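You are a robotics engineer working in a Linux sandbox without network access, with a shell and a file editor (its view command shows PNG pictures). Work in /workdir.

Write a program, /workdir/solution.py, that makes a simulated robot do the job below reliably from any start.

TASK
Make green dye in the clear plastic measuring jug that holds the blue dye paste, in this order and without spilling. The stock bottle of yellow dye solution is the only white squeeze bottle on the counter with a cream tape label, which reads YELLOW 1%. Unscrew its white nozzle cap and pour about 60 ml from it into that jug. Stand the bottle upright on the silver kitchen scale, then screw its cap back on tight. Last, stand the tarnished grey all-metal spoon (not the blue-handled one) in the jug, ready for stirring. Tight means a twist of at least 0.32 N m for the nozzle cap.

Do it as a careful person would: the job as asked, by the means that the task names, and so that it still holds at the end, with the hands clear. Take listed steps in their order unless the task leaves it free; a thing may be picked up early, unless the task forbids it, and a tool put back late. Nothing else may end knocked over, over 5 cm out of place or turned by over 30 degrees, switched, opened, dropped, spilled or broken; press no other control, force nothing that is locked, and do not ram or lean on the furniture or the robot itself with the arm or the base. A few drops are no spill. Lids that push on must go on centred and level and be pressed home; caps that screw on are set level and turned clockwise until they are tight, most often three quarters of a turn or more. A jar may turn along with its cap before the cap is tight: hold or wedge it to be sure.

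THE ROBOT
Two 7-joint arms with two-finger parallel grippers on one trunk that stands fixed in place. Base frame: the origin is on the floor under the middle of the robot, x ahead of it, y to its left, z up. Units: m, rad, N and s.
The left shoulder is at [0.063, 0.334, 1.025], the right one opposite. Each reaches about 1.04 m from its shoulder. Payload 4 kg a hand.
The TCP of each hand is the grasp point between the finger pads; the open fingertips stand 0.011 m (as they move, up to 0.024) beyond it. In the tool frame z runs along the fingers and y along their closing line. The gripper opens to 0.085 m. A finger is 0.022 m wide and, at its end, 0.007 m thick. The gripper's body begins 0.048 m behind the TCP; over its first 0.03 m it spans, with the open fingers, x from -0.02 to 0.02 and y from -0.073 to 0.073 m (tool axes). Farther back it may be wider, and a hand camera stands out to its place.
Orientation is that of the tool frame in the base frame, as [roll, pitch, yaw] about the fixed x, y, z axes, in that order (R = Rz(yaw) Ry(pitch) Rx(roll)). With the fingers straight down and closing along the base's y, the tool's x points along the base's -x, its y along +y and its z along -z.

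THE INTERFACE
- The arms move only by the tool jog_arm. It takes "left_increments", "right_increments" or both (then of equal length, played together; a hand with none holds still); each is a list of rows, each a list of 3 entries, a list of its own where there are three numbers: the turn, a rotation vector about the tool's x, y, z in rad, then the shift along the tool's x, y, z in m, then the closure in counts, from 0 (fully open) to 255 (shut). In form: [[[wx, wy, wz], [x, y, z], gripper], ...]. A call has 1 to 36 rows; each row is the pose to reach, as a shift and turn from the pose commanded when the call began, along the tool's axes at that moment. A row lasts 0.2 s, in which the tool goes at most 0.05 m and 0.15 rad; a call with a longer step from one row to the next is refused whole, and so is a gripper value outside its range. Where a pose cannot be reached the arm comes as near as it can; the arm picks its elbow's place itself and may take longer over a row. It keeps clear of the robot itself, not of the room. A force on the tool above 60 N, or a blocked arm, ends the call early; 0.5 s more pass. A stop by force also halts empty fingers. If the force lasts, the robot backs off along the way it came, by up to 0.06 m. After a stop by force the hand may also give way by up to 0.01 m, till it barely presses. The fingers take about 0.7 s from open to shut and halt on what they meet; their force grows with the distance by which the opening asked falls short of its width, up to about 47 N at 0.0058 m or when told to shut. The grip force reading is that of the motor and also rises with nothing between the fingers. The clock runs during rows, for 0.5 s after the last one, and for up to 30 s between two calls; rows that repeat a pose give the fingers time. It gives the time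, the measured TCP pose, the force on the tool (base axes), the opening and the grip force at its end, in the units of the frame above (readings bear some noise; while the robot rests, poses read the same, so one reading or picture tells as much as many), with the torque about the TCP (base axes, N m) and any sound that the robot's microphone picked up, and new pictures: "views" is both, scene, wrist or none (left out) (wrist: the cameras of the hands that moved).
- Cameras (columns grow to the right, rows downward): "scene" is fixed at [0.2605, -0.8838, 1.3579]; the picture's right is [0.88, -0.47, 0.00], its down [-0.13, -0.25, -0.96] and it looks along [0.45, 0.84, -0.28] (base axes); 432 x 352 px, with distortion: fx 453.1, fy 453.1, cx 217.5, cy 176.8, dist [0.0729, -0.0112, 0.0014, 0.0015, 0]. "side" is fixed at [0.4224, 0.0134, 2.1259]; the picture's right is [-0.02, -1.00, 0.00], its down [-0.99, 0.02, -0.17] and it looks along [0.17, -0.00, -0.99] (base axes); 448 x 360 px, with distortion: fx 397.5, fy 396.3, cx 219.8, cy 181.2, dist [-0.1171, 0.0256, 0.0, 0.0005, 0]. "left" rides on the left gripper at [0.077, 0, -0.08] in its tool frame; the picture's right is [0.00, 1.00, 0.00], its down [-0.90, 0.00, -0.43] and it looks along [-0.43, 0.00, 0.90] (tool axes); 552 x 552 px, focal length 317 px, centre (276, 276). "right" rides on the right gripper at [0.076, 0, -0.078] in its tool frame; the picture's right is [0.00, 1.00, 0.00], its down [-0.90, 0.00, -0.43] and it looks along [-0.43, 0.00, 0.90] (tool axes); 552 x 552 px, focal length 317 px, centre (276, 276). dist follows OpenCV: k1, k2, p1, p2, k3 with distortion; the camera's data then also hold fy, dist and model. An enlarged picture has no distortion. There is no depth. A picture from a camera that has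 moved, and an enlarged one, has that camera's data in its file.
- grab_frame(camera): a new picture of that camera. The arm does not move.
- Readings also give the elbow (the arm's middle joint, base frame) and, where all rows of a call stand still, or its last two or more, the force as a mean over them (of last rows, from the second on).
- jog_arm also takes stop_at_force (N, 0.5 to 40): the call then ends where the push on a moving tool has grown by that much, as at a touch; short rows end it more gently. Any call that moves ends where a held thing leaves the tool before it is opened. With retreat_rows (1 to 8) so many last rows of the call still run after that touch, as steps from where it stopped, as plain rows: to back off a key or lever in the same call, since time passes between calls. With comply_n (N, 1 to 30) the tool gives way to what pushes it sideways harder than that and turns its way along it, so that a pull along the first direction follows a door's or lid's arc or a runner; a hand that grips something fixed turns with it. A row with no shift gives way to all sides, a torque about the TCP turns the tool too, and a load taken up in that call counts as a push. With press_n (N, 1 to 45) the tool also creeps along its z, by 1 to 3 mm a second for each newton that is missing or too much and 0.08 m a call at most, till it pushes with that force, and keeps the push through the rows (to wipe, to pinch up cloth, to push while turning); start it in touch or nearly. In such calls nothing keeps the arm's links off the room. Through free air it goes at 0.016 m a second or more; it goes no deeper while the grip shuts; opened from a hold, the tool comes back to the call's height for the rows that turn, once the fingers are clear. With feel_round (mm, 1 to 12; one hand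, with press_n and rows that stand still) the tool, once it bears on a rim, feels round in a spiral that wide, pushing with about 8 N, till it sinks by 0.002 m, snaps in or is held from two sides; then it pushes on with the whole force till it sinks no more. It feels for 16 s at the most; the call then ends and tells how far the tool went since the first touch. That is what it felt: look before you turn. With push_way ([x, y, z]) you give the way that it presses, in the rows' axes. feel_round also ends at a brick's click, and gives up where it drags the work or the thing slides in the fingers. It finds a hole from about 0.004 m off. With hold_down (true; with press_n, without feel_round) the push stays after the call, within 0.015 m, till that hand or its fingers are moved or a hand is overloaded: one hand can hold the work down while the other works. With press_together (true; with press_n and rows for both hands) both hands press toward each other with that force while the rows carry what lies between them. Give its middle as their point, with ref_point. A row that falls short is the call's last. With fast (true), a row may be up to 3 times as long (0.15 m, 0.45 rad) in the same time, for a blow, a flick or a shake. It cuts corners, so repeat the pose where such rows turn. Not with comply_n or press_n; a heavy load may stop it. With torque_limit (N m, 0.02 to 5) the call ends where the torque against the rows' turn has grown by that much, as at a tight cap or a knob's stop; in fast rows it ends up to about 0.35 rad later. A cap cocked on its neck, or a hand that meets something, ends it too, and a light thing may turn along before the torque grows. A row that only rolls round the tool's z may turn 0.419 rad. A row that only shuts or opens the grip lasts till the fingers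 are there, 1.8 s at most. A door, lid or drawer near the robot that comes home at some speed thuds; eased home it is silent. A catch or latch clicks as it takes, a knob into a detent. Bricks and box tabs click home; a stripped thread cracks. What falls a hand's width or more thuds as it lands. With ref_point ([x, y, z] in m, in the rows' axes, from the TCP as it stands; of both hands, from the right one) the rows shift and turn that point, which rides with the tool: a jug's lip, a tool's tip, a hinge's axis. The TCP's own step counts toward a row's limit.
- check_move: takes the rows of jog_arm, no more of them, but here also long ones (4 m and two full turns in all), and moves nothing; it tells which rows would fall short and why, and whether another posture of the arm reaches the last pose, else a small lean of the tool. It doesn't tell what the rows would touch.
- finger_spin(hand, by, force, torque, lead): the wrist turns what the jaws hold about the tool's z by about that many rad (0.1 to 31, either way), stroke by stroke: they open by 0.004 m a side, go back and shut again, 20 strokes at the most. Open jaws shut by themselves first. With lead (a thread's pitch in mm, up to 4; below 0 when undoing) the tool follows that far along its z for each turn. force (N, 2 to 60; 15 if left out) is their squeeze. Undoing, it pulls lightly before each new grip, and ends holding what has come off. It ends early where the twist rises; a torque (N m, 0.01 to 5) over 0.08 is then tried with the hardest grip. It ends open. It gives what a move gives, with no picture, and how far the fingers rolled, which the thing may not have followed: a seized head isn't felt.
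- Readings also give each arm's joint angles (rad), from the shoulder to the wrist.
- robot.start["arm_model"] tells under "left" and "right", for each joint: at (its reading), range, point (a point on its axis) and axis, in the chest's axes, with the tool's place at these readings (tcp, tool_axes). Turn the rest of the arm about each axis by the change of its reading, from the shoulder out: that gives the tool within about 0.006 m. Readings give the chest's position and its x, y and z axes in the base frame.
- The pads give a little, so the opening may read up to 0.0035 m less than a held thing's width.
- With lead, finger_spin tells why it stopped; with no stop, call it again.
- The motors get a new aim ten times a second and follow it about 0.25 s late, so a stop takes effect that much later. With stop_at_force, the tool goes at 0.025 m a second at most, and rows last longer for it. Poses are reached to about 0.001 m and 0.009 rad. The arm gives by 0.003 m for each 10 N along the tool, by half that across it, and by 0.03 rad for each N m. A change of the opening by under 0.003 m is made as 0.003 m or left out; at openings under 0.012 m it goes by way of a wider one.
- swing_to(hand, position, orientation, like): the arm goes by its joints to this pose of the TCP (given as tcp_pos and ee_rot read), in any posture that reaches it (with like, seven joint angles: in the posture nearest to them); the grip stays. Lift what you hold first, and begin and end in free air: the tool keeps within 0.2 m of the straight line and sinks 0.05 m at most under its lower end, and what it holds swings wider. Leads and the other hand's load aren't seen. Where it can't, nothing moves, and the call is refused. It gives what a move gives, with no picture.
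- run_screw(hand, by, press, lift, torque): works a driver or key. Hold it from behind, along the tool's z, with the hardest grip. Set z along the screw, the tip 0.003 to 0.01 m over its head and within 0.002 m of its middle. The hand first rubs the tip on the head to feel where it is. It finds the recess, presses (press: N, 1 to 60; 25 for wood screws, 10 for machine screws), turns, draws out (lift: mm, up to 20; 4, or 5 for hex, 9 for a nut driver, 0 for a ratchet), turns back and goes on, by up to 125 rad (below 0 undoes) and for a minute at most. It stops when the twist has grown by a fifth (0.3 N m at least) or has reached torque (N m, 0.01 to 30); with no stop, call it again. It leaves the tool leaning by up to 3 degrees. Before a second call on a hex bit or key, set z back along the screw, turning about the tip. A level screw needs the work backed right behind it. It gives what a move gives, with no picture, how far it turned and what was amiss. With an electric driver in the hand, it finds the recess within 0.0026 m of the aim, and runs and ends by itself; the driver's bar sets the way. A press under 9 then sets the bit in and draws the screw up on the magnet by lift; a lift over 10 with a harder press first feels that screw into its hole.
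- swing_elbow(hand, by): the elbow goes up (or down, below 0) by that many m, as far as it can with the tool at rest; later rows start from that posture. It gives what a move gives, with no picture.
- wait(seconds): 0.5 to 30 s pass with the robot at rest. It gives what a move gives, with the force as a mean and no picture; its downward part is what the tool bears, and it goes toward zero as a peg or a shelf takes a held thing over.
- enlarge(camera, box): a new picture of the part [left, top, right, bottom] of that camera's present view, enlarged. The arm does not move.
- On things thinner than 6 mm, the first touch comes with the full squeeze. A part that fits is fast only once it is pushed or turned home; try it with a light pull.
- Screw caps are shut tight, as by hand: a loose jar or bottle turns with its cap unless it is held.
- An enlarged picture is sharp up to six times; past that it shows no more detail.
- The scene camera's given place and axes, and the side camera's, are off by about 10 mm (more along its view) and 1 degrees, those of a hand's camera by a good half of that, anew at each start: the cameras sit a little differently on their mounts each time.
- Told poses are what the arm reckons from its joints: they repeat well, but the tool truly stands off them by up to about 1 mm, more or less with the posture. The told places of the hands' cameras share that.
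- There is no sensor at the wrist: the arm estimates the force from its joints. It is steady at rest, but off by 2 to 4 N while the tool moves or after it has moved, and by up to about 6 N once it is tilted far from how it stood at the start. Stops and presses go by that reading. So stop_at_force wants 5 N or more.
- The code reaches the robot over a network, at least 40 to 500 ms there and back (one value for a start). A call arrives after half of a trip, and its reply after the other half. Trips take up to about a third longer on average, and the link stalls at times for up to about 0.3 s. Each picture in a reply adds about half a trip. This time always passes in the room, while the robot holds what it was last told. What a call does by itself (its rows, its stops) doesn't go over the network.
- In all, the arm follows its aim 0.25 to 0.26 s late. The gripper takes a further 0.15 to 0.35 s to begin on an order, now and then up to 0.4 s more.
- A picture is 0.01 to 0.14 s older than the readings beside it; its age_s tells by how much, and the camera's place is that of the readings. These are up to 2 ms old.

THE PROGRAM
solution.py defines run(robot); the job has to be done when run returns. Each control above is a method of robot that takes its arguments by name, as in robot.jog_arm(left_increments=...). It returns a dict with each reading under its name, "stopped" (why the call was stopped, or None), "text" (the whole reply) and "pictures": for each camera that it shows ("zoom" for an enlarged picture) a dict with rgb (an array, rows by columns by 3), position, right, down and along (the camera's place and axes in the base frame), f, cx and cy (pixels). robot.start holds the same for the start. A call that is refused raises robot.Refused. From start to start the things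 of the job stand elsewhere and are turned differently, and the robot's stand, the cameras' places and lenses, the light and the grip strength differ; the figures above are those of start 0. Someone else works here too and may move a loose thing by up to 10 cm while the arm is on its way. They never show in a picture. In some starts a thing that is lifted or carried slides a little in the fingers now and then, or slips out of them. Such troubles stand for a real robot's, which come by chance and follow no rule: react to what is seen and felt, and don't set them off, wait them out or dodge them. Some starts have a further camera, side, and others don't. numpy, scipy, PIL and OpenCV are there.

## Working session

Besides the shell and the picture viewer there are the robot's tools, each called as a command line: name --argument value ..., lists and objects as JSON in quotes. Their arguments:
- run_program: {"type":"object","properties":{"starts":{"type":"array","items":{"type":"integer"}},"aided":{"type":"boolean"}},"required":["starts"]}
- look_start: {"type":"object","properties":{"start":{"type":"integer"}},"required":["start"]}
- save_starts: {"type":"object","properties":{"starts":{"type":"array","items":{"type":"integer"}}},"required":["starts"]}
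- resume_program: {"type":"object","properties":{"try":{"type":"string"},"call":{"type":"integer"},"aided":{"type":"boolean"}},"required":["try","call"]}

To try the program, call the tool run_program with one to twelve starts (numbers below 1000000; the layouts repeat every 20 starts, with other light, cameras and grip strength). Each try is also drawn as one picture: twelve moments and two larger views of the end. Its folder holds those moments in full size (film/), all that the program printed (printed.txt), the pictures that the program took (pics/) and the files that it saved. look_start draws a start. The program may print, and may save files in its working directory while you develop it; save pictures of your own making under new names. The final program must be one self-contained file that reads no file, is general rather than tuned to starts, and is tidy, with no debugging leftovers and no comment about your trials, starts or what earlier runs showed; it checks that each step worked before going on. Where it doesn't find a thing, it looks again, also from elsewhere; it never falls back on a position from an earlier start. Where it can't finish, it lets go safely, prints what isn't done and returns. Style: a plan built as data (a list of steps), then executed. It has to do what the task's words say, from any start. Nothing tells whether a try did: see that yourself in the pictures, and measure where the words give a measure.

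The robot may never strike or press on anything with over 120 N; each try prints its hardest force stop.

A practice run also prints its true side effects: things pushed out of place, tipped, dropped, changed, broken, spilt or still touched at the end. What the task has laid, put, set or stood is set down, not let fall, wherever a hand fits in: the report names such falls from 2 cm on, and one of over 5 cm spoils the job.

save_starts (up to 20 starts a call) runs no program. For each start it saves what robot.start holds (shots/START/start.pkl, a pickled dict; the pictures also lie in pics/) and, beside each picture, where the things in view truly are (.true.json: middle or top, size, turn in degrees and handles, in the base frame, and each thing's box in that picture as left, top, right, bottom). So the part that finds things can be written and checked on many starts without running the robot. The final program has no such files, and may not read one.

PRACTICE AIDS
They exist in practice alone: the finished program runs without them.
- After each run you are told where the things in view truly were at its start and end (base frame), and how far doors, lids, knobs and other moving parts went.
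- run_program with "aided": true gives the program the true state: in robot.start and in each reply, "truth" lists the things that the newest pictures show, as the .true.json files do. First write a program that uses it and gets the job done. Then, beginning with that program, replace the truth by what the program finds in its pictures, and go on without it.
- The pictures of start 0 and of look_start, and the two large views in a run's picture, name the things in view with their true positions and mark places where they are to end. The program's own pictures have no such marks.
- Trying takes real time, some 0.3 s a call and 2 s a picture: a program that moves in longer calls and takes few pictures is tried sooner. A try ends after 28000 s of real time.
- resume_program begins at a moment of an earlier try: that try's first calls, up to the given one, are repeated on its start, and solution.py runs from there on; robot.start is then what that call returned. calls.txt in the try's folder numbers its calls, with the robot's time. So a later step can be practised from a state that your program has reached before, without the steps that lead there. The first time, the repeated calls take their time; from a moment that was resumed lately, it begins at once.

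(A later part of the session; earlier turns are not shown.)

```bash
cd /workdir/dev; sed -n 1,720p final.py
```

```text
"""Make green dye: uncap the yellow stock, pour 60 ml into the jug, recap the bottle on the scale,
and stand the grey spoon in the jug.

The left hand holds, pours and places the bottle and fetches the spoon; the right hand works the cap.
Everything is found by fitting outlines to the edges in the hand cameras' pictures.
"""
import math
from math import radians

import cv2
import numpy as np
from scipy.spatial.transform import Rotation

UP = np.array([0.0, 0.0, 1.0])
COUNTER = 0.90                                  # height of the work top
WORK_AREA = np.array([[0.46, -0.62, COUNTER], [0.98, 0.70, COUNTER]])       # corners of the part that is searched
CAMERA_IN_TOOL = np.array([0.077, 0.0, -0.08])

BOTTLE_RADIUS = 0.0253
NECK_RADIUS, NECK_TOP = 0.0162, 0.1615
LABEL_SPAN = (0.062, 0.090)
GRIP_HEIGHT = 0.086
CAP_RADIUS, CAP_HEIGHT, CAP_SEAT = 0.019, 0.0135, 0.164     # the seat is the height of its top when tight
JUG_RADIUS, JUG_HEIGHT = 0.0552, 0.111
SCALE_HEIGHT = 0.018


class Trouble(Exception):
    """A step cannot be finished."""


class Slipped(Trouble):
    """A thing has left the fingers, or has slid too far in them."""

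    def __init__(self, thing):
        super().__init__(f"the {thing} has slipped")
        self.thing = thing


# ---------------------------------------------------------------- geometry

def pose(position, rotation=np.eye(3)):
    frame = np.eye(4)
    frame[:3, :3], frame[:3, 3] = rotation, position
    return frame


def poses(rows):
    """Frames for rows of a shift and a rotation vector."""
    rows = np.reshape(rows, (-1, 6))
    frames = np.tile(np.eye(4), (len(rows), 1, 1))
    frames[:, :3, 3], frames[:, :3, :3] = rows[:, :3], Rotation.from_rotvec(rows[:, 3:]).as_matrix()
    return frames


def turn(vector):
    return Rotation.from_rotvec(vector).as_matrix()


def turn_between(a, b):
    """Rotation vector, in the base axes, that takes frame a's axes to frame b's."""
    return Rotation.from_matrix(b[:3, :3] @ a[:3, :3].T).as_rotvec()


def roll_pitch_yaw(frame):
    yaw = math.atan2(frame[1, 0], frame[0, 0])
    rest = turn(-UP * yaw) @ frame[:3, :3]
    return [math.atan2(-rest[1, 2], rest[1, 1]), math.atan2(-rest[2, 0], rest[0, 0]), yaw]


def shifted(frame, shift):
    return pose(frame[:3, 3] + shift, frame[:3, :3])


def at_height(frame, height):
    return shifted(frame, UP * (height - frame[2, 3]))


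def backed(frame, distance):
    return shifted(frame, -frame[:3, 2] * distance)


def drawn_in(frame):
    """The frame moved to high over the counter's front edge."""
    x, y, z = frame[:3, 3]
    return pose([min(x, 0.48), y, max(z, COUNTER + 0.28)], frame[:3, :3])


def turned(frame, vector, about):
    return pose(about + turn(vector) @ (frame[:3, 3] - about), turn(vector) @ frame[:3, :3])


def place(frame, point):
    return np.asarray(point) @ frame[:3, :3].T + frame[:3, 3]


def heading(azimuth):
    return np.array([math.cos(azimuth), math.sin(azimuth), 0.0])


def bearing(vector):
    return math.atan2(vector[1], vector[0])


def aim(azimuth, dip, roll=0.0):
    """Tool axes with z at this azimuth and dip, the camera on top before the roll."""
    z = heading(azimuth) * math.cos(dip) - UP * math.sin(dip)
    x = heading(azimuth) * math.sin(dip) + UP * math.cos(dip)
    return np.column_stack([x, np.cross(z, x), z]) @ turn(UP * roll)


def lean(frame):
    return math.acos(min(1.0, frame[2, 2]))


def apart(a, b):
    return float(np.linalg.norm(a[:3, 3] - b[:3, 3]))


def vantage(target, azimuth, dip, distance, roll=0.0):
    """Tool pose whose camera sees the target clear of the fingers (angles in degrees)."""
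    sight = aim(radians(azimuth), radians(dip), radians(roll))
    axes = sight @ turn([0, radians(13), 0])
    return pose(np.asarray(target) - distance * sight[:, 2] - axes @ CAMERA_IN_TOOL, axes)


# ---------------------------------------------------------------- pictures

def lookup(image, uv):
    flat = np.asarray(uv, np.float32).reshape(-1, 2)
    padded = np.resize(flat, (-(-len(flat) // 1024), 1024, 2))
    values = cv2.remap(image, padded, None, cv2.INTER_LINEAR)
    return values.reshape(-1, image.shape[2])[:len(flat)].reshape(*np.shape(uv)[:-1], -1)


def edge_field(image, free):
    """Contrast-normalised edges as doubled-angle vectors, with the mask as a third layer."""
    smooth = cv2.GaussianBlur(image, (0, 0), 0.8)
    gx, gy = (cv2.Sobel(smooth, -1, dx, 1 - dx) / 8 for dx in (1, 0))
    energy = (gx * gx + gy * gy).mean(2)
    grain = 3 * float(np.median(energy[free > 0.5])) if free.max() > 0.5 else 0.0
    weight = free / (cv2.GaussianBlur(energy, (0, 0), 3) + grain + 0.5)
    return np.dstack([(gx * gx - gy * gy).mean(2) * weight, 2 * (gx * gy).mean(2) * weight, free])


class Shot:
    """A picture from a hand camera, with the camera's pose."""

    def __init__(self, picture, hand, mount, hide_fingers=True):
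        self.hand = hand
        self.rgb = np.asarray(picture["rgb"], np.float32)
        self.focal = picture["f"]
        self.centre = np.array([picture["cx"], picture["cy"]]) - 0.5
        axes = np.column_stack([picture["right"], picture["down"], picture["along"]])
        self.told = pose(picture["position"], Rotation.from_matrix(axes).as_matrix())
        self.pose = self.told @ mount
        rows, columns = np.indices(self.rgb.shape[:2])
        across, down = (columns - self.centre[0]) / self.focal, (rows - self.centre[1]) / self.focal
        fingers = (down > 0.70) | ((down > 0.12) & (abs(across) > 0.26))
        self.free = np.float32(~fingers if hide_fingers else np.ones_like(fingers))
        self.fields = {}

    def project(self, points):
        local = (points - self.pose[:3, 3]) @ self.pose[:3, :3]
        return local[..., :2] / np.maximum(local[..., 2:], 1e-3) * self.focal + self.centre

    def colours(self, points):
        """Red, green, blue and whether the point is in view."""
        return lookup(np.dstack([self.rgb, self.free]), self.project(points))

    def edges(self, blur):
        if 0 not in self.fields:
            self.fields[0] = edge_field(self.rgb, self.free)
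        if blur not in self.fields:
            self.fields[blur] = cv2.GaussianBlur(self.fields[0], (0, 0), blur)
        return self.fields[blur]


def matched_rays(shots):
    """Rays to features that two pictures share: both pictures' numbers and both rays."""
    found = []
    for shot in shots:
        grey = cv2.cvtColor(np.uint8(shot.rgb), cv2.COLOR_RGB2GRAY)
        sift = cv2.SIFT_create(1500, contrastThreshold=0.02, enable_precise_upscale=True)
        points, looks = sift.detectAndCompute(grey, np.uint8(shot.free))
        if len(points) < 2:
            raise Trouble(f"the {shot.hand} camera shows nothing")
        rays = np.c_[(cv2.KeyPoint_convert(points) - shot.centre) / shot.focal, np.ones(len(points))]
        found.append((rays / np.linalg.norm(rays, axis=1)[:, None], np.sqrt(looks / looks.sum(1)[:, None])))
    pairs = []
    for i, (rays_i, looks_i) in enumerate(found):
        for j, (rays_j, looks_j) in enumerate(found[:i]):
            unlike = 1 - looks_i @ looks_j.T
            best, rows = np.argsort(unlike, axis=1)[:, :2], np.arange(len(unlike))
            sure = unlike[rows, best[:, 0]] < 0.64 * unlike[rows, best[:, 1]]
            sure &= unlike.argmin(0)[best[:, 0]] == rows
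            pairs.append(np.c_[np.tile([i, j], (sure.sum(), 1)), rays_i[sure], rays_j[best[sure, 0]]])
    return np.vstack(pairs)


def ray_misses(cameras, pairs):
    """By what angle each pair of rays misses, and how far from either camera they meet."""
    first, second = cameras[pairs[:, 0].astype(int)], cameras[pairs[:, 1].astype(int)]
    a = np.einsum("nij,nj->ni", first[:, :3, :3], pairs[:, 2:5])
    b = np.einsum("nij,nj->ni", second[:, :3, :3], pairs[:, 5:8])
    base, normal = second[:, :3, 3] - first[:, :3, 3], np.cross(a, b)
    sine = np.linalg.norm(normal, axis=1) + 1e-9
    ranges = np.array([(np.cross(base, ray) * normal).sum(1) / sine ** 2 for ray in (b, a)])
    return (normal * base).sum(1) / sine / np.hypot(*ranges), ranges


def calibrate(shots):
    """How each hand camera truly sits on its mount, from features seen from several poses."""
    told = np.array([shot.told for shot in shots])
    side = np.array([shot.hand == "right" for shot in shots], int)
    pairs = matched_rays(shots)
    miss, ranges = ray_misses(told, pairs)
    pairs = pairs[(abs(miss) < 0.04) & (ranges.min(0) > 0.15) & (ranges.max(0) < 2)]
    spread = np.r_[np.tile([0.006] * 3 + [0.008] * 3, 2), np.tile([0.0006] * 3 + [0.0015] * 3, len(shots))]

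    def cameras(x):
        frames = poses(x * spread)
        return told @ frames[2:] @ frames[side]

    def misses(x):
        return ray_misses(cameras(x), pairs)[0]

    x = np.zeros(len(spread))
    for tolerance in (0.01, 0.005, 0.003, 0.002, 0.0015, 0.0015, 0.0015, 0.0015):
        miss = misses(x)
        slope = np.array([(misses(x + 1e-3 * unit) - miss) / 1e-3 for unit in np.eye(len(x))]).T
        weight = (tolerance / (tolerance ** 2 + miss ** 2)) ** 2
        x -= np.linalg.solve(slope.T @ (slope * weight[:, None]) + np.eye(len(x)), slope.T @ (weight * miss) + x)
    for shot, camera in zip(shots, cameras(x)):
        shot.pose = camera
    return dict(zip(("left", "right"), poses(x * spread))), int((abs(misses(x)) < 0.003).sum())


# ---------------------------------------------------------------- outlines

def lathed(sides=(), rings=()):
    """Outline of a round thing. Sides are (r, z) to (r, z) with a count; rings are r, z, two angles
    from the line to the eye, and a count. The outline maps eyes to edge points and directions."""
    rows = [[r0 + (r1 - r0) * t, z0 + (z1 - z0) * t, 0, side, r1 - r0, z1 - z0, 0]
            for (r0, z0), (r1, z1), count in sides for t in (np.arange(count) + 0.5) / count for side in (-1, 1)]
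    rows += [[r, z, radians(first + (last - first) * t), 0, 0, 0, 1]
             for r, z, first, last, count in rings for t in (np.arange(count) + 0.5) / count]
    r, z, angle, side, outward, upward, around = np.float32(rows).T
    flare = outward / (upward + around)

    def outline(eyes):
        reach = np.hypot(eyes[:, :1], eyes[:, 1:2]) + 1e-6
        grazing = (r + flare * (eyes[:, 2:] - z)) / reach
        at = np.arctan2(eyes[:, 1:2], eyes[:, :1]) + angle + side * np.arccos(np.clip(grazing, -1, 1))
        cos, sin = np.cos(at), np.sin(at)
        ways = np.stack([outward * cos - around * sin, outward * sin + around * cos, upward + 0 * at], -1)
        shows = (side == 0) | (abs(grazing) < 0.8)      # a cone seen from above has no sides
        return np.stack([r * cos, r * sin, z + 0 * at], -1), ways * shows[..., None]
    return outline


def drawn(*loops, step=0.005):
    """Outline made of closed loops of (x, y, z) corners."""
    points, ways = [], []
    for loop in loops:
        for a, b in zip(loop, np.roll(loop, -1, 0)):
            count = max(1, round(np.linalg.norm(b - a) / step))
            points += [a + (b - a) * (k + 0.5) / count for k in range(count)]
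            ways += [b - a] * count
    return lambda eyes: (np.float32([points]), np.float32([ways]))


def moved_by(outline, shift):
    def shifted_outline(eyes):
        points, ways = outline(eyes - np.float32(shift))
        return points + np.float32(shift), ways
    return shifted_outline


def rounded(x, y, z, half_x, half_y, corner):
    return np.array([[x + math.copysign(half_x - corner, math.cos(q + 0.8)) + corner * math.cos(q + a),
                      y + math.copysign(half_y - corner, math.sin(q + 0.8)) + corner * math.sin(q + a), z]
                     for q in np.arange(4) * math.pi / 2 for a in np.linspace(0, math.pi / 2, 4)])


def mirrored(half):
    half = np.array(half) / 1000
    return np.vstack([half, half[::-1] * [1, -1, 1]])


STANDING_BOTTLE = lathed(
    sides=[((BOTTLE_RADIUS, 0.005), (BOTTLE_RADIUS, 0.137), 14), ((CAP_RADIUS, 0.152), (CAP_RADIUS, 0.163), 2),
           ((0.0046, 0.166), (0.0022, 0.184), 3)],
    rings=[(0.0248, 0.001, -75, 75, 10), (0.0186, CAP_SEAT, -180, 180, 14)])
HELD_BOTTLE = lathed(
    sides=[((BOTTLE_RADIUS, 0.020), (BOTTLE_RADIUS, 0.060), 5), ((BOTTLE_RADIUS, 0.100), (BOTTLE_RADIUS, 0.137), 12),
           ((BOTTLE_RADIUS, 0.1385), (0.0240, 0.1423), 3), ((0.0240, 0.1423), (0.0180, 0.1458), 4),
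           ((NECK_RADIUS, 0.151), (NECK_RADIUS, 0.161), 4)],
    rings=[(NECK_RADIUS, NECK_TOP, -75, 75, 10), (NECK_RADIUS, NECK_TOP, 105, 255, 10), (0.0177, 0.1484, -75, 75, 8)])
OPEN_BOTTLE = lathed(
    sides=[((BOTTLE_RADIUS, 0.005), (BOTTLE_RADIUS, 0.137), 14), ((NECK_RADIUS, 0.151), (NECK_RADIUS, 0.161), 2)],
    rings=[(0.0248, 0.001, -75, 75, 10), (0.0155, NECK_TOP, -180, 180, 12)])
OPEN_NECK = lathed(rings=[(0.0145, NECK_TOP, -110, 110, 24), (BOTTLE_RADIUS, 0.139, -180, 180, 36)])
CAP_FROM_SIDE = lathed(
    sides=[((CAP_RADIUS, -0.012), (CAP_RADIUS, -0.0015), 8), ((0.0046, 0.002), (0.0030, 0.013), 5)],
    rings=[(0.0184, -CAP_HEIGHT, -70, 70, 10), (0.0180, 0.0, -70, 70, 10)])
CAP_FROM_ABOVE = lathed(
    rings=[(0.0188, -0.002, -180, 180, 40), (0.0047, 0.0015, -180, 180, 12), (0.0022, 0.021, -180, 180, 12)])
JUG = lathed(rings=[(JUG_RADIUS - 0.0014, JUG_HEIGHT, -180, 180, 30), (JUG_RADIUS + 0.0014, JUG_HEIGHT, -174, 186, 30),
                    (0.0395, 0.004, -180, 180, 30)])
SPOUT = drawn(np.array([[0.0463, -0.030, JUG_HEIGHT], [0.066, 0, JUG_HEIGHT], [0.0463, 0.030, JUG_HEIGHT],
                        [0.0635, 0, JUG_HEIGHT]]), step=0.004)
SCALE = drawn(rounded(-0.018, 0, SCALE_HEIGHT, 0.1095, 0.084, 0.018),          # plate, about the pan's middle
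              rounded(-0.103, 0, SCALE_HEIGHT, 0.012, 0.030, 0.0005)[::4],     # display
              rounded(-0.104, -0.055, SCALE_HEIGHT, 0.0096, 0.0096, 0.0095), step=0.008)
SPOON_SIDE = [(-94, 6, 1), (-83, 9, 2), (-35, 6.2, 6), (12, 4, 8), (26, 4.4, 6), (35, 8, 3), (41, 14.5, 2),
              (50, 18.3, 2), (61, 19.5, 2), (72, 18, 2), (82, 14, 2), (89, 8.5, 2), (93, 2.5, 2)]    # mm
SPOON, SPOON_BOWL = drawn(mirrored(SPOON_SIDE)), drawn(mirrored(SPOON_SIDE[5:]))


def edge_hits(shot, outline, frames, blur):
    """For each frame and outline point: how well an edge lies along it, and whether it is in view."""
    camera = np.float32(np.linalg.inv(frames) @ shot.pose)
    points, ways = outline(camera[:, :3, 3])
    points, ways = (points - camera[:, None, :3, 3]) @ camera[:, :3, :3], ways @ camera[:, :3, :3]
    flat = points[..., :2] / np.maximum(points[..., 2:], 1e-3)
    tx, ty = np.moveaxis(ways[..., :2] - flat * ways[..., 2:], -1, 0)
    field = lookup(shot.edges(blur), flat * np.float32(shot.focal) + np.float32(shot.centre))
    hits = (field[..., 0] * (ty * ty - tx * tx) - field[..., 1] * 2 * tx * ty) / (tx * tx + ty * ty + 1e-12)
    return hits, field[..., 2]


def support(shots, outline, frames, blur):
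    total = seen = 0
    for shot in shots:
        hits, in_view = edge_hits(shot, outline, frames, blur)
        total, seen = total + hits.mean(1), seen + in_view.mean(1)
< truncated lines 338-442 >
...4) * math.pi / 12])
    for shot in shots:
        inside, outside = (shot.colours(frame[:3, 3] + radius * ring + 0.004 * UP) for radius in (0.022, 0.075))
        if inside[:, 3].min() > 0.99 and np.median(inside[:, 1]) < 0.7 * np.percentile(outside[:, 1], 75):
            return True
    return False


def is_scale(shots, frame):
    return abs(bearing(frame[:3, 0])) < math.pi / 2      # its display faces the user


def is_grey_spoon(shots, frame):
    handle = place(frame, np.linspace([-0.085, 0, 0.004], [0, 0, 0.006], 12))
    return share(shots, SPOON_BOWL, frame) > 0.4 and blueness(shots, handle) < 0.3


class Kind:
    """How one thing on the counter is found: its outline, the least share, a test and views of it."""

    def __init__(self, name, outline, search, least, test, height, views, doubt):
        self.name, self.outline, self.search, self.least, self.test = name, outline, search, least, test
        self.height, self.views, self.doubt = height, views, doubt

    def among(self, shots, area, count, least=0.0):
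        """The best of the likely places that passes the test, or None."""
        for frame, part in sorted(self.search(shots, self.outline, area, count), key=lambda pair: -pair[1]):
            if part >= max(least, self.least) and self.test(shots, frame):
                return frame
        return None

    def near(self, shot, before, leniency):
        """The thing's refined frame; None if it has gone from there, or if it fits better somewhere nearby."""
        frame, part = fit([shot], self.outline, before, self.doubt, 4.0)
        frame = at_height(frame, before[2, 3])
        if part < self.least - leniency or apart(frame, before) > 0.015:
            return None
        rival = self.among([shot], around(before[:3, 3], 0.14), 4, part + 0.08)
        return frame if rival is None or apart(rival, frame) < 0.008 else None


# views are hand, azimuth, dip and distance
BOTTLE_VIEWS = [("left", -30, 45, 0.42), ("left", -85, 48, 0.42), ("right", 70, 48, 0.42), ("right", 10, 45, 0.42)]
JUG_VIEWS = [("right", 55, 45, 0.42), ("right", 30, 55, 0.42), ("right", 70, 50, 0.46)]
SCALE_VIEWS = [("right", 30, 55, 0.42), ("right", 5, 60, 0.40), ("right", 50, 55, 0.44)]
SPOON_VIEWS = [("left", 0, 70, 0.40), ("left", -35, 68, 0.40), ("left", 35, 68, 0.40)]
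# the doubt in a known place, as for fit; seen level, a thing shows the camera's error in height
SEEN_LEVEL, ROUND, FLAT = [0.003, 0.003, 0.003, 0, 0, 0], [0.003, 0.003, 0, 0, 0, 0], [0.003, 0.003, 0, 0, 0, 0.04]
BOTTLE_KIND = Kind("bottle", STANDING_BOTTLE, round_things, 0.5, is_stock_bottle, 0.06, BOTTLE_VIEWS, SEEN_LEVEL)
OPEN_BOTTLE_KIND = Kind("bottle", OPEN_BOTTLE, round_things, 0.5, is_stock_bottle, 0.06, BOTTLE_VIEWS, SEEN_LEVEL)
JUG_KIND = Kind("jug", JUG, round_things, 0.45, is_paste_jug, 0.05, JUG_VIEWS, ROUND)
SCALE_KIND = Kind("scale", SCALE, flat_things, 0.55, is_scale, 0.02, SCALE_VIEWS, FLAT)
SPOON_KIND = Kind("spoon", SPOON, flat_things, 0.5, is_grey_spoon, 0.0, SPOON_VIEWS, FLAT)


def spout_turned(shots, jug):
    """The jug's frame with x toward its spout."""
    frames = pose(jug[:3, 3]) @ poses([[0, 0, 0, 0, 0, yaw] for yaw in np.radians(np.arange(0, 360, 3))])
    return frames[np.argmax(support(shots, SPOUT, frames, 1.0))]


def with_marks(shot, bottle):
    """The held bottle's outline, with the clearest edges that this picture shows on its label and its neck."""
    grey = cv2.GaussianBlur(shot.rgb.mean(2), (0, 0), 0.8)
    slopes = np.dstack([cv2.Sobel(grey, -1, dx, 1 - dx) / 8 for dx in (1, 0)])
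    angles = bearing(place(np.linalg.inv(bottle), shot.pose[:3, 3])) + np.radians(np.arange(-54, 55, 6))
    marks = []
    for low, high, least, count in ((LABEL_SPAN[0] - 0.004, LABEL_SPAN[1] + 0.004, 8, 30), (0.136, 0.1625, 1.5, 80)):
        angle, z = np.meshgrid(angles, np.arange(low, high, 0.0002))
        radius = np.interp(z, [0.1385, 0.1423, 0.1458, 0.150], [BOTTLE_RADIUS, 0.024, 0.018, NECK_RADIUS])
        points = np.dstack([radius * np.cos(angle), radius * np.sin(angle), z])
        slope = lookup(slopes, shot.project(place(bottle, points)))
        steep = abs(slope[..., 1])
        crests = zip(*np.nonzero((steep >= cv2.dilate(steep, np.ones((7, 1)))) & (steep > least)))
        marks += [(points[cell], np.array([-slope[cell][1], slope[cell][0], 0]) @ shot.pose[:3, :3].T @ bottle[:3, :3])
                  for cell in sorted(crests, key=lambda cell: -steep[cell])[:count]]
    marks = np.float32(marks).reshape(-1, 2, 3).swapaxes(0, 1)
    return lambda eyes: [np.hstack([own, np.tile(more, (len(eyes), 1, 1))])
                         for own, more in zip(HELD_BOTTLE(eyes), marks)]


def fit_at(shots, outline, start, point, spread, blur):
    """Like fit, for a thing that turns about this point of it."""
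    frame, part = fit(shots, moved_by(outline, -point), start @ pose(point), spread, blur, 0.003)
    return frame @ pose(-point), part


def bottle_on_its_foot(shot, expected):
    """The gripped, standing bottle as the left camera sees it, which may be some mm too high or too low."""
    fits = [fit_at([shot], HELD_BOTTLE, shifted(expected, UP * error), UP * GRIP_HEIGHT,
                   [0.0015, 0.001, 0.001, 0.008, 0.012, 0], 3.0) for error in np.arange(-4, 5) * 0.002]
    return max(fits, key=lambda pair: pair[1])[0]


def bottle_between_fingers(shot, outline, expected, unslid):
    """The bottle as the left camera sees it, also where it has slid down and swung; None if unclear."""
    grip = UP * GRIP_HEIGHT
    starts = [unslid @ turned(pose(-UP * slide), [0, -min(6 * slide, 0.1), 0], grip)
              for slide in (0, 0.005, 0.010, 0.015, 0.020, 0.027, 0.035)]
    fits = [fit_at([shot], outline, start, grip, [0.002, 0.001, 0.002, 0.008, 0.03, 0.03], 3.0)
            for start in [expected, *starts]]
    seen, part = max(fits, key=lambda pair: pair[1])
    return seen if part > 0.43 else None


def cap_gap(shot, bottle):
    """How far the cap stands above its seat, seen from the side; None if no cap shows."""
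    gaps = np.arange(-0.0004, 0.012, 0.0002)
    worth = support([shot], CAP_FROM_SIDE, bottle @ poses([[0, 0, CAP_SEAT + gap, 0, 0, 0] for gap in gaps]), 1.0)
    return float(gaps[np.argmax(worth)]) if worth.max() > 0.3 else None


# ---------------------------------------------------------------- the liquid

INNER_RADIUS, INNER_FLOOR = 0.0245, 0.002
POUR_LAG = radians(2.4)      # the flow dies away at this much less tilt than the shape alone gives
ML_PER_METRE = math.pi * INNER_RADIUS ** 2 * 1e6


def seen_volume(shot, bottle, least, most):
    """The ml in the upright bottle, from the far edge of the liquid's surface; None if unclear.
    The liquid is opaque, so its edge is the lowest one that is lighter above than below."""
    volumes = np.arange(least - 4, most + 4, 0.5)
    angles = bearing(bottle[:3, 3] - shot.pose[:3, 3]) + np.radians(np.arange(-48, 49, 1.5))
    arc = INNER_RADIUS * np.c_[np.cos(angles), np.sin(angles), 0 * angles]
    seen = shot.colours(place(bottle, (INNER_FLOOR + volumes[:, None] / ML_PER_METRE) * UP)[:, None] + arc)
    light = cv2.GaussianBlur(np.float32(np.log(seen[..., :3].mean(-1) + 8)), (0, 0), sigmaX=1.5, sigmaY=2.0)
    rise = light[8:] - light[:-8]
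    rise = np.percentile(np.where(abs(rise) < 0.16, rise, 0), 35, axis=1)       # the label's edges are far harder
    rise -= np.median(rise)
    clear = max(0.015, 0.4 * rise.max())
    tops = [k for k in range(4, len(rise) - 4) if rise[k] >= clear and rise[k] == rise[k - 4:k + 5].max()]
    return float(volumes[tops[0] + 4]) if tops else None


def tilt_that_keeps(volume):
    """The tilt at which the open bottle holds just this many ml."""
    z = np.linspace(INNER_FLOOR, NECK_TOP, 320)
    radius = np.interp(z, [0.139, 0.146], [INNER_RADIUS, NECK_RADIUS - 0.001])
    tilts = np.radians(np.arange(100, 45, -0.25))
    surface = np.clip(((NECK_TOP - z) / np.tan(tilts)[:, None] - radius[-1]) / radius, -1, 1)
    areas = radius ** 2 * (np.arccos(-surface) + surface * np.sqrt(1 - surface ** 2))
    return float(np.interp(volume, areas.sum(1) * (z[1] - z[0]) * 1e6, tilts))


# ---------------------------------------------------------------- the arms

OPEN, SHUT = 0, 255
WRIST_DOWN = [0, 0.2, 0, 1.6, 0, 0.9, 0]        # postures to start the search for joint angles from
WRIST_UP = [0.8, 0.6, 0, 1.8, -0.5, -0.8, 0.3]
WIDTHS = {"bottle": (0.044, 0.056), "cap": (0.033, 0.042), "spoon": (0.005, 0.022)}


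class Arm:
    """One arm: its readings, the pose it was last told, what it holds, and its kinematics."""

    def __init__(self, robot, hand, both):
        self.robot, self.hand, self.both = robot, hand, both
        self.mount, self.grip = np.eye(4), OPEN
        self.load, self.held = None, None       # the name of what it holds, and its frame in the tool's
        self.sight_error = 0.0                  # how much too high the camera sees that thing
        self.read(robot.start)
        self.aimed = self.at
        model = robot.start["arm_model"][hand]
        chest = pose(robot.start["chest position"], np.transpose(robot.start["chest axes"]))
        self.zero, self.limits = np.array(model["at"]), np.transpose(model["range"])
        self.points, self.axes = place(chest, model["point"]), np.array(model["axis"]) @ chest[:3, :3].T
        self.tool = chest @ pose(model["tcp"], Rotation.from_matrix(np.transpose(model["tool_axes"])).as_matrix())
        self.shoulder = self.points[1]

    def read(self, reply):
        def value(name):
            return np.array(reply[f"{self.hand}_{name}"])
        if f"{self.hand}_tcp_pos" in reply:
            self.at = pose(value("tcp_pos"), Rotation.from_euler("xyz", value("ee_rot")).as_matrix())
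            self.width, self.squeeze, self.torque = value("grip_width"), value("finger_force"), value("ft_torque")
            self.joints = value("joint angles")

    def call(self, control, goal=None, **arguments):
        """Calls the robot, takes in both arms' readings, and notices a thing that has slipped."""
        reply = getattr(self.robot, control)(**arguments)
        if goal is not None:
            self.aimed = goal
        for arm in self.both:
            arm.read(reply)
            if reply.get("stopped"):
                arm.aimed = arm.at
        for arm in self.both:
            if arm.load and not arm.grips(*WIDTHS[arm.load]):
                raise arm.slip()
        return reply

    def grips(self, least, most):
        return least < self.width < most and self.squeeze > 15

    def slip(self):
        thing, self.load = self.load, None
        return Slipped(thing)

    def chain(self, joints):
        """The tool's pose at these joint angles, and a point and the direction of each joint's axis."""
        moved, lines = np.eye(4), []
        for point, axis, change in zip(self.points, self.axes, joints - self.zero):
            lines.append((place(moved, point), moved[:3, :3] @ axis))
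            spin = cv2.Rodrigues(axis * change)[0]
            moved = moved @ pose(point - spin @ point, spin)
        return moved @ self.tool, *np.transpose(lines, (1, 0, 2))

    def posture(self, frame, seed):
        """Joint angles that reach the frame with some room to spare, or None."""
        low, high = self.limits + [[0.05, 0.05, 0.05, 0.25, 0.05, 0.05, 0.05], [-0.05] * 7]
        joints = np.clip(np.array(seed, float), low, high)
        for _ in range(80):
            tool, points, axes = self.chain(joints)
            error = np.r_[frame[:3, 3] - tool[:3, 3], 0.3 * turn_between(tool, frame)]
            if np.linalg.norm(error) < 2e-4:
                return joints
            slope = np.c_[np.cross(axes, tool[:3, 3] - points), 0.3 * axes].T
            for _ in range(2):
                change = slope.T @ np.linalg.solve(slope @ slope.T + 1e-4 * np.eye(6), error)
                slope[:, ((joints <= low) & (change < 0)) | ((joints >= high) & (change > 0))] = 0
            joints = np.clip(joints + change * min(1, 0.3 / (abs(change).max() + 1e-9)), low, high)
        return None

    def play(self, frames, **limit):
        """Goes through the frames, a row each. Tells whether the given force or torque limit ended it."""
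        for first in range(0, len(frames), 36):
            part = frames[first:first + 36]
            steps = [np.linalg.inv(self.aimed) @ frame for frame in part]
            rows = [[Rotation.from_matrix(step[:3, :3]).as_rotvec().tolist(), step[:3, 3].tolist(), self.grip]
                    for step in steps]
            reply = self.call("jog_arm", part[-1], **{f"{self.hand}_increments": rows}, views="none", **limit)
            if reply["stopped"] and limit:
                return True
            if reply["stopped"]:
                raise self.slip() if self.load else Trouble(reply["stopped"])
        return False

    def go(self, *goals, step=0.035, spin=0.13, **limit):
        """Goes to each goal in a straight line."""
        frames, start = [], self.aimed
        for goal in goals:
            shift, rotation = goal[:3, 3] - start[:3, 3], turn_between(start, goal)
            count = max(1, math.ceil(np.linalg.norm(shift) / step), math.ceil(np.linalg.norm(rotation) / spin))
            frames += [pose(start[:3, 3] + shift * k / count, turn(rotation * k / count) @ start[:3, :3])
                       for k in range(1, count + 1)]
            start = goal
        return self.play(frames, **limit)

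    def travel(self, *goals, **pace):
        """Goes through free air, and makes sure of arriving."""
        for _ in range(3):
            self.go(*goals, **pace)
            if apart(self.at, goals[-1]) < 0.003 and np.linalg.norm(turn_between(self.at, goals[-1])) < 0.02:
                return
            self.aimed, goals = self.at, goals[-1:]
        raise Trouble(f"the {self.hand} hand cannot reach {goals[-1][:3, 3].round(2)}")

    def swing(self, frame, seed=WRIST_DOWN, splits=2):
        """Goes by the joints, in the posture nearest to the seed, in halves if need be. Tells whether it got there."""
        joints = self.posture(frame, seed)
        if joints is None:
            return False
        try:
            return not self.call("swing_to", frame, hand=self.hand, position=frame[:3, 3].tolist(),
                                 orientation=roll_pitch_yaw(frame), like=joints.tolist())["stopped"]
        except self.robot.Refused:
            between = (self.joints + joints) / 2
            halfway = pose((self.at[:3, 3] + frame[:3, 3]) / 2 + UP * 0.04, self.chain(between)[0][:3, :3])
            return splits > 0 and self.swing(halfway, between, splits - 1) and self.swing(frame, joints, splits - 1)

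    def reach(self, frame, seed=WRIST_DOWN):
        """Goes to a far pose in free air, by the joints if it can."""
        if not self.swing(frame, seed):
            self.travel(frame)

    def grasp(self, thing, held):
        self.grip, self.load, self.held = SHUT, thing, held
        self.play([self.aimed])
```

```bash
cd /workdir/dev; sed -n 720,1100p final.py
```

```text
        self.play([self.aimed])

    def release(self, grip):
        self.grip, self.load = grip, None
        self.play([self.aimed])

    def thing(self):
        """The frame of what it holds."""
        return self.at @ self.held

    def carrying(self, frame):
        """The tool's pose that puts what it holds at this frame."""
        return frame @ np.linalg.inv(self.held)

    def rest(self, seconds):
        self.call("wait", seconds=seconds)

    def look(self, hide_fingers=True):
        picture = self.call("grab_frame", camera=self.hand)["pictures"][self.hand]
        return Shot(picture, self.hand, self.mount, hide_fingers)


class Job:
    """The two arms and what is known of the things."""

    def __init__(self, robot):
        arms = []
        arms += [Arm(robot, hand, arms) for hand in ("left", "right")]
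        self.left, self.right = arms
        self.arms = {"left": self.left, "right": self.right}
        self.places = {}                # each thing's frame where it last stood or lay
        self.uncapped_at = None         # where the bottle stood when its cap came off
        self.bottle_in_view = None      # the gripped, standing bottle in the left camera's frame
        self.bottle_outline = HELD_BOTTLE
        self.screwed = THREAD           # how far the cap is turned onto the neck
        self.full = None                # the ml in the bottle before pouring
        self.poured = 0.0

    def search(self, kind, centre, reach=0.16):
        """Looks for a thing from one place after another."""
        shots = []
        for hand, *view in kind.views:
            if self.arms[hand].swing(vantage(centre + UP * kind.height, *view)):
                shots.append(self.arms[hand].look())
                if self.found(kind, shots, around(centre, reach), 8):
                    return
        raise Trouble(f"the {kind.name} was not found")

    def found(self, kind, shots, area, count):
        frame = kind.among(shots, area, count)
        if frame is not None:
            self.places[kind.name] = spout_turned(shots, frame) if kind is JUG_KIND else frame
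        return frame is not None

    def still_there(self, kind, shot, leniency=0.0):
        """Refines a thing's place from a new picture. False if it has gone."""
        frame = kind.near(shot, self.places[kind.name], leniency)
        if frame is not None:
            self.places[kind.name] = frame
        return frame is not None

    def watch(self, kind):
        """Brings the right camera to bear on the jug or the scale."""
        self.right.reach(vantage(self.places[kind.name][:3, 3] + UP * kind.height, *kind.views[0][1:]))

    def moved(self, kind):
        """Looks at the watched thing again; if it has been moved, finds it, watches it there and says so."""
        shot, before = self.right.look(), self.places[kind.name]
        if not self.still_there(kind, shot):
            if not self.found(kind, [shot], around(before[:3, 3], 0.14), 4):
                self.search(kind, before[:3, 3])
            self.watch(kind)
        return apart(before, self.places[kind.name]) > 0.004


# ---------------------------------------------------------------- survey

SURVEY = [    # hand, target, azimuth, dip, distance, roll
    ("right", (0.68, -0.22, 0.94), 72, 52, 0.43, 0),
    ("right", (0.68, -0.22, 0.94), 40, 52, 0.45, -45),
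    ("left", (0.68, -0.08, 0.94), -15, 45, 0.48, 0),
    ("left", (0.68, -0.08, 0.94), -35, 72, 0.38, 0),
    ("left", (0.68, -0.10, 0.94), -85, 50, 0.45, 0),
    ("left", (0.68, -0.08, 0.94), -55, 52, 0.45, 45),
    ("left", (0.62, 0.40, 0.90), -25, 68, 0.40, 0),
    ("right", (0.68, -0.22, 0.94), -35, 65, 0.40, 0),
    ("right", (0.68, -0.22, 0.94), 0, 45, 0.48, 0),
    ("right", (0.68, -0.26, 0.94), 25, 70, 0.38, 0),
]
# where the cameras are aimed first, for a thing that the survey has missed
ZONES = {BOTTLE_KIND: (0.70, -0.16), JUG_KIND: (0.62, -0.02), SCALE_KIND: (0.70, -0.35), SPOON_KIND: (0.62, 0.40)}


def survey(job):
    shots = [job.arms[hand].look() for hand, *view in SURVEY if job.arms[hand].swing(vantage(*view))]
    mounts, agreeing = calibrate(shots)
    if agreeing < 60:
        raise Trouble("the hand cameras could not be calibrated")
    for hand, mount in mounts.items():
        job.arms[hand].mount = mount
    for kind, centre in ZONES.items():
        if not job.found(kind, shots, WORK_AREA, 16 if kind is BOTTLE_KIND else 6):
            job.search(kind, np.r_[centre, COUNTER], 0.35)


# ---------------------------------------------------------------- the bottle in the left hand

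BOTTLE_IN_HAND = pose([-GRIP_HEIGHT, 0, 0.003], [[0, 0, 1], [0, -1, 0], [1, 0, 0]])     # its x runs along the fingers
CARRY_HEIGHT = COUNTER + 0.15       # of the bottle's foot, well over the jug's rim


def upright(foot, azimuth):
    return pose(foot, turn(UP * azimuth))


def around_bottle(foot, azimuth, back=0.0):
    return upright(foot - heading(azimuth) * back, azimuth) @ np.linalg.inv(BOTTLE_IN_HAND)


def jug_outline(jug):
    """Points round the jug's rim, spout and handle."""
    rim = [heading(angle) * (JUG_RADIUS + 0.002) for angle in np.arange(36) * math.pi / 18]
    return place(jug, rim + [[0.067, 0, 0], [-0.075, 0, 0], [-0.092, 0.01, 0], [-0.092, -0.01, 0]])


def free_azimuth(job, foot, liked):
    """The way from which the level left hand can get round a bottle here with most room."""
    jug = jug_outline(job.places["jug"])
    scale = place(job.places["scale"], SCALE(None)[0][0]) if foot[2] < COUNTER + 0.01 else np.zeros((1, 3))

    def room(azimuth, points, behind, half_width):
        back, side = -(points - foot) @ heading(azimuth), abs((points - foot) @ heading(azimuth + math.pi / 2))
        beside = (back > behind[0]) & (back < behind[-1])
        return np.min(side - np.interp(back, behind, half_width), where=beside, initial=0.03)

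    def merit(azimuth):
        hand = room(azimuth, jug, [-0.04, -0.02, 0.01, 0.045, 0.22, 0.45], [0.035, 0.054, 0.057, 0.074, 0.074, 0.055])
        return min(hand, 0.015 + room(azimuth, scale, [0.08, 0.27], [0.02, 0.02])) - 0.015 * abs(azimuth - liked)

    for azimuth in sorted(np.radians(np.arange(-75, 46, 2.5)), key=merit, reverse=True):
        high = np.r_[foot[:2], CARRY_HEIGHT]
        ends = around_bottle(foot, azimuth), around_bottle(high, azimuth), around_bottle(high, azimuth, 0.10)
        if merit(azimuth) > -0.015 and all(job.left.posture(end, WRIST_UP) is not None for end in ends):
            return azimuth
    raise Trouble("the left hand has no room round the bottle")


def note_held_bottle(job, seen):
    left, grip = job.left, pose(UP * GRIP_HEIGHT)
    change = np.linalg.inv(left.at @ BOTTLE_IN_HAND @ grip) @ seen @ grip
    swung = turn_between(np.eye(4), change) * [0, 1, 0]      # the flat pads let it swing one way only
    left.held = BOTTLE_IN_HAND @ grip @ pose(change[:3, 3], turn(swung)) @ np.linalg.inv(grip)


def look_at_bottle(job):
    """A picture of the bottle between the left fingers, with the camera's error in height taken out."""
    left = job.left
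    shot = left.look(hide_fingers=False)
    shot.pose = shifted(shot.pose, -left.sight_error * left.at[:3, 0])
    return shot


def study_bottle(job):
    """Looks at the gripped bottle while it stands, to learn its marks and the camera's error in height."""
    shot, height = look_at_bottle(job), job.places["bottle"][2, 3]
    seen = bottle_on_its_foot(shot, at_height(job.left.thing(), height))
    job.bottle_in_view, job.bottle_outline = np.linalg.inv(shot.pose) @ seen, with_marks(shot, seen)
    job.left.sight_error += seen[2, 3] - height
    note_held_bottle(job, at_height(seen, height))


def see_held_bottle(job):
    """Measures how the lifted bottle sits in the left hand. Gives the picture and the bottle as seen in it."""
    left = job.left
    for _ in range(2):
        shot = look_at_bottle(job)
        seen = bottle_between_fingers(shot, job.bottle_outline, left.thing(), left.at @ BOTTLE_IN_HAND)
        if seen is not None:
            note_held_bottle(job, seen)
            if slide(job) < 0.02:
                return shot, seen
    raise left.slip()


def slide(job):
    """How far the bottle has slid down in the fingers."""
    return np.linalg.inv(job.left.held)[2, 3] - GRIP_HEIGHT


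def close_on_bottle(job, azimuth):
    left, foot = job.left, job.places["bottle"][:3, 3]
    job.places["bottle"] = upright(foot, azimuth)
    left.go(around_bottle(foot, azimuth), step=0.012)
    left.grasp("bottle", BOTTLE_IN_HAND)
    study_bottle(job)


def withdraw_left(job, distance):
    """Takes the open hand back from the bottle and up, the way it came."""
    back = backed(job.left.aimed, distance)
    job.left.go(back, at_height(back, max(back[2, 3], CARRY_HEIGHT + GRIP_HEIGHT + 0.02)), step=0.025)
    job.left.aimed = job.left.at


def take_bottle(job):
    left, kind = job.left, BOTTLE_KIND if job.screwed > 0 else OPEN_BOTTLE_KIND
    for attempt in range(4):
        foot = job.places["bottle"][:3, 3]
        azimuth = free_azimuth(job, foot, radians(-10))
        job.watch(SCALE_KIND)
        left.reach(around_bottle(np.r_[foot[:2], CARRY_HEIGHT], azimuth, 0.10), WRIST_UP)
        for back in (0.10, 0.05):
            left.travel(around_bottle(job.places["bottle"][:3, 3], azimuth, back), step=0.015 + back / 6)
            if not job.still_there(kind, left.look(), 0.07 * attempt):
                break
        else:
            close_on_bottle(job, azimuth)
            return
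        withdraw_left(job, 0.10 - back)
        job.search(kind, foot)
    raise Trouble("the bottle could not be gripped")


def carry_bottle(job, goal):
    """Lifts the bottle and takes it across till it hangs over the goal, checking the hold after each leg."""
    left = job.left
    for stage in (upright(left.thing()[:3, 3], bearing(left.thing()[:3, 0])), goal):
        left.travel(left.carrying(at_height(stage, CARRY_HEIGHT)), step=0.02, spin=0.08)
        see_held_bottle(job)


def put_bottle_back(job):
    """Stands the bottle where it last stood, by touch, however it hangs in the fingers, and lets go."""
    left = job.left
    home = job.places["bottle"] @ np.linalg.inv(BOTTLE_IN_HAND)
    left.load = None
    if left.grips(0.025, 0.056) and apart(left.at, home) > 0.008:
        if apart(at_height(left.at, 0), at_height(home, 0)) > 0.015:
            high = at_height(left.aimed, COUNTER + 0.32)
            left.go(high, pose(high[:3, 3], home[:3, :3]), step=0.02, spin=0.08)
            job.watch(SCALE_KIND)
            left.travel(at_height(home, CARRY_HEIGHT + GRIP_HEIGHT), step=0.02)
        left.go(home, step=0.005, stop_at_force=10)
    left.release(OPEN)
    withdraw_left(job, 0.09)


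# ---------------------------------------------------------------- the cap in the right hand

CAP_DIP = radians(60)
CAP_IN_HAND = 0.0123        # the cap's top lies this far beyond the TCP
CAP_RELEASE = 90
LEAD = 0.0039               # rise of the cap in a turn
THREAD = radians(450)       # its turn from loose to tight
TIGHT = 0.6                 # N m, well over the 0.32 asked, as the arm only estimates it


def around_cap(top, azimuth):
    axes = aim(azimuth, CAP_DIP)
    return pose(top - CAP_IN_HAND * axes[:, 2], axes)


def stroke_span(job):
    """Azimuths between which the right hand can swing round the held bottle's cap, or None."""
    top = place(job.left.thing(), UP * CAP_SEAT)
    middle = bearing(top - job.right.shoulder)
    for half in np.radians([48, 40, 30]):
        span = (middle - half, middle + half)
        ends = [backed(around_cap(top + UP * 0.03, azimuth), back) for azimuth in span for back in (0, 0.08)]
        if all(job.right.posture(end, WRIST_DOWN) is not None for end in ends):
            return span
    return None


def stroke(job, seat, angle, lead, pace=radians(6.5), **limit):
    """Turns the right hand about the upright line through the cap."""
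    count = math.ceil(abs(angle) / pace)
    return job.right.play([shifted(turned(job.right.aimed, UP * part, seat), UP * lead * part / math.tau)
                           for part in np.arange(1, count + 1) * angle / count], **limit)


def see_held_cap(job):
    """Measures how the cap sits in the right hand. Gives the picture."""
    right = job.right
    for doubt in (1.0, 2.5):
        shot = right.look(hide_fingers=False)
        spread = np.multiply([0.002, 0.002, 0.002, 0.05, 0.05, 0], doubt)
        seen, part = fit([shot], CAP_FROM_ABOVE, right.thing(), spread, 4.0 * doubt ** 0.5, 0.01)
        if part > 0.55:
            right.held = np.linalg.inv(right.at) @ seen @ pose(-UP * right.sight_error)
            break
    return shot


def gauge_cap(job):
    """Looks at the cap, gripped at a known height, and so learns the camera's error in height."""
    right = job.right
    height, right.sight_error = right.thing()[2, 3], 0.0
    see_held_cap(job)
    right.sight_error = right.thing()[2, 3] - height
    right.held = right.held @ pose(-UP * right.sight_error)


def grip_cap(job, seat, azimuth):
    top = seat + UP * LEAD * np.clip(THREAD - job.screwed, 0, THREAD + 1) / math.tau
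    job.right.go(around_cap(top, azimuth), step=0.012)
    job.right.grasp("cap", np.linalg.inv(around_cap(top, azimuth)) @ upright(top, azimuth))


def leave_cap(job):
    """Lets go of the cap and takes the right hand up and away."""
    job.right.release(CAP_RELEASE)
    lifted = shifted(job.right.aimed, UP * 0.025)
    job.right.travel(lifted, backed(lifted, 0.09), step=0.02)


def cap_lifts_off(job):
    """Pulls gently: a cap that is still on lifts the bottle and the left hand with it."""
    left, right = job.left, job.right
    before, height = right.aimed, left.at[2, 3]
    right.go(at_height(before, right.at[2, 3] + 0.007), step=0.002)
    if left.at[2, 3] - height < 0.001:
        return True
    right.go(before, step=0.003)
    return False


def bring_within_reach(job):
    """Draws the bottle nearer until the right hand can work its cap. Gives the span of the strokes."""
    left = job.left
    for _ in range(4):
        span = stroke_span(job)
        if span:
            return span
        nearer = backed(left.aimed, 0.03)
        left.travel(shifted(left.aimed, UP * 0.004), shifted(nearer, UP * 0.004), nearer, step=0.008)
        job.places["bottle"] = nearer @ BOTTLE_IN_HAND
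        study_bottle(job)
    raise Trouble("the right hand cannot reach the cap")


def unscrew_cap(job):
    right, (first, last) = job.right, bring_within_reach(job)
    seat = place(job.left.thing(), UP * CAP_SEAT)
    right.reach(backed(around_cap(seat + UP * 0.03, first), 0.08))
    right.grip = CAP_RELEASE
    right.travel(around_cap(seat + UP * 0.03, first), step=0.02)
    seen, part = fit([right.look()], CAP_FROM_ABOVE, pose(seat), [0.002, 0.002, 0, 0, 0, 0], 3.0, 0.01)
    if part > 0.4:
        seat = (seat + seen[:3, 3]) / 2
    while job.screwed > -2 * math.tau:
        grip_cap(job, seat, first)
        stroke(job, seat, last - first, LEAD)
        job.screwed -= last - first
        if job.screwed < 0:
            gauge_cap(job)
            if cap_lifts_off(job):
                job.screwed, job.uncapped_at = 0.0, job.places["bottle"]
                lifted = shifted(right.aimed, UP * 0.018)
                right.travel(lifted, backed(lifted, 0.08), step=0.012)
                study_bottle(job)
                return
        right.release(CAP_RELEASE)
        stroke(job, seat, first - last, 0, pace=radians(8))
    raise Trouble("the cap does not come off")


def see_cap_gap(job):
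    shot = look_at_bottle(job)
    return cap_gap(shot, shot.pose @ job.bottle_in_view)


def find_cap_again(job):
    leave_cap(job)
    if job.left.load != "bottle" or see_cap_gap(job) is None:
        raise Trouble("the cap has fallen")


# ---------------------------------------------------------------- pouring

DOSE = 60.0
```

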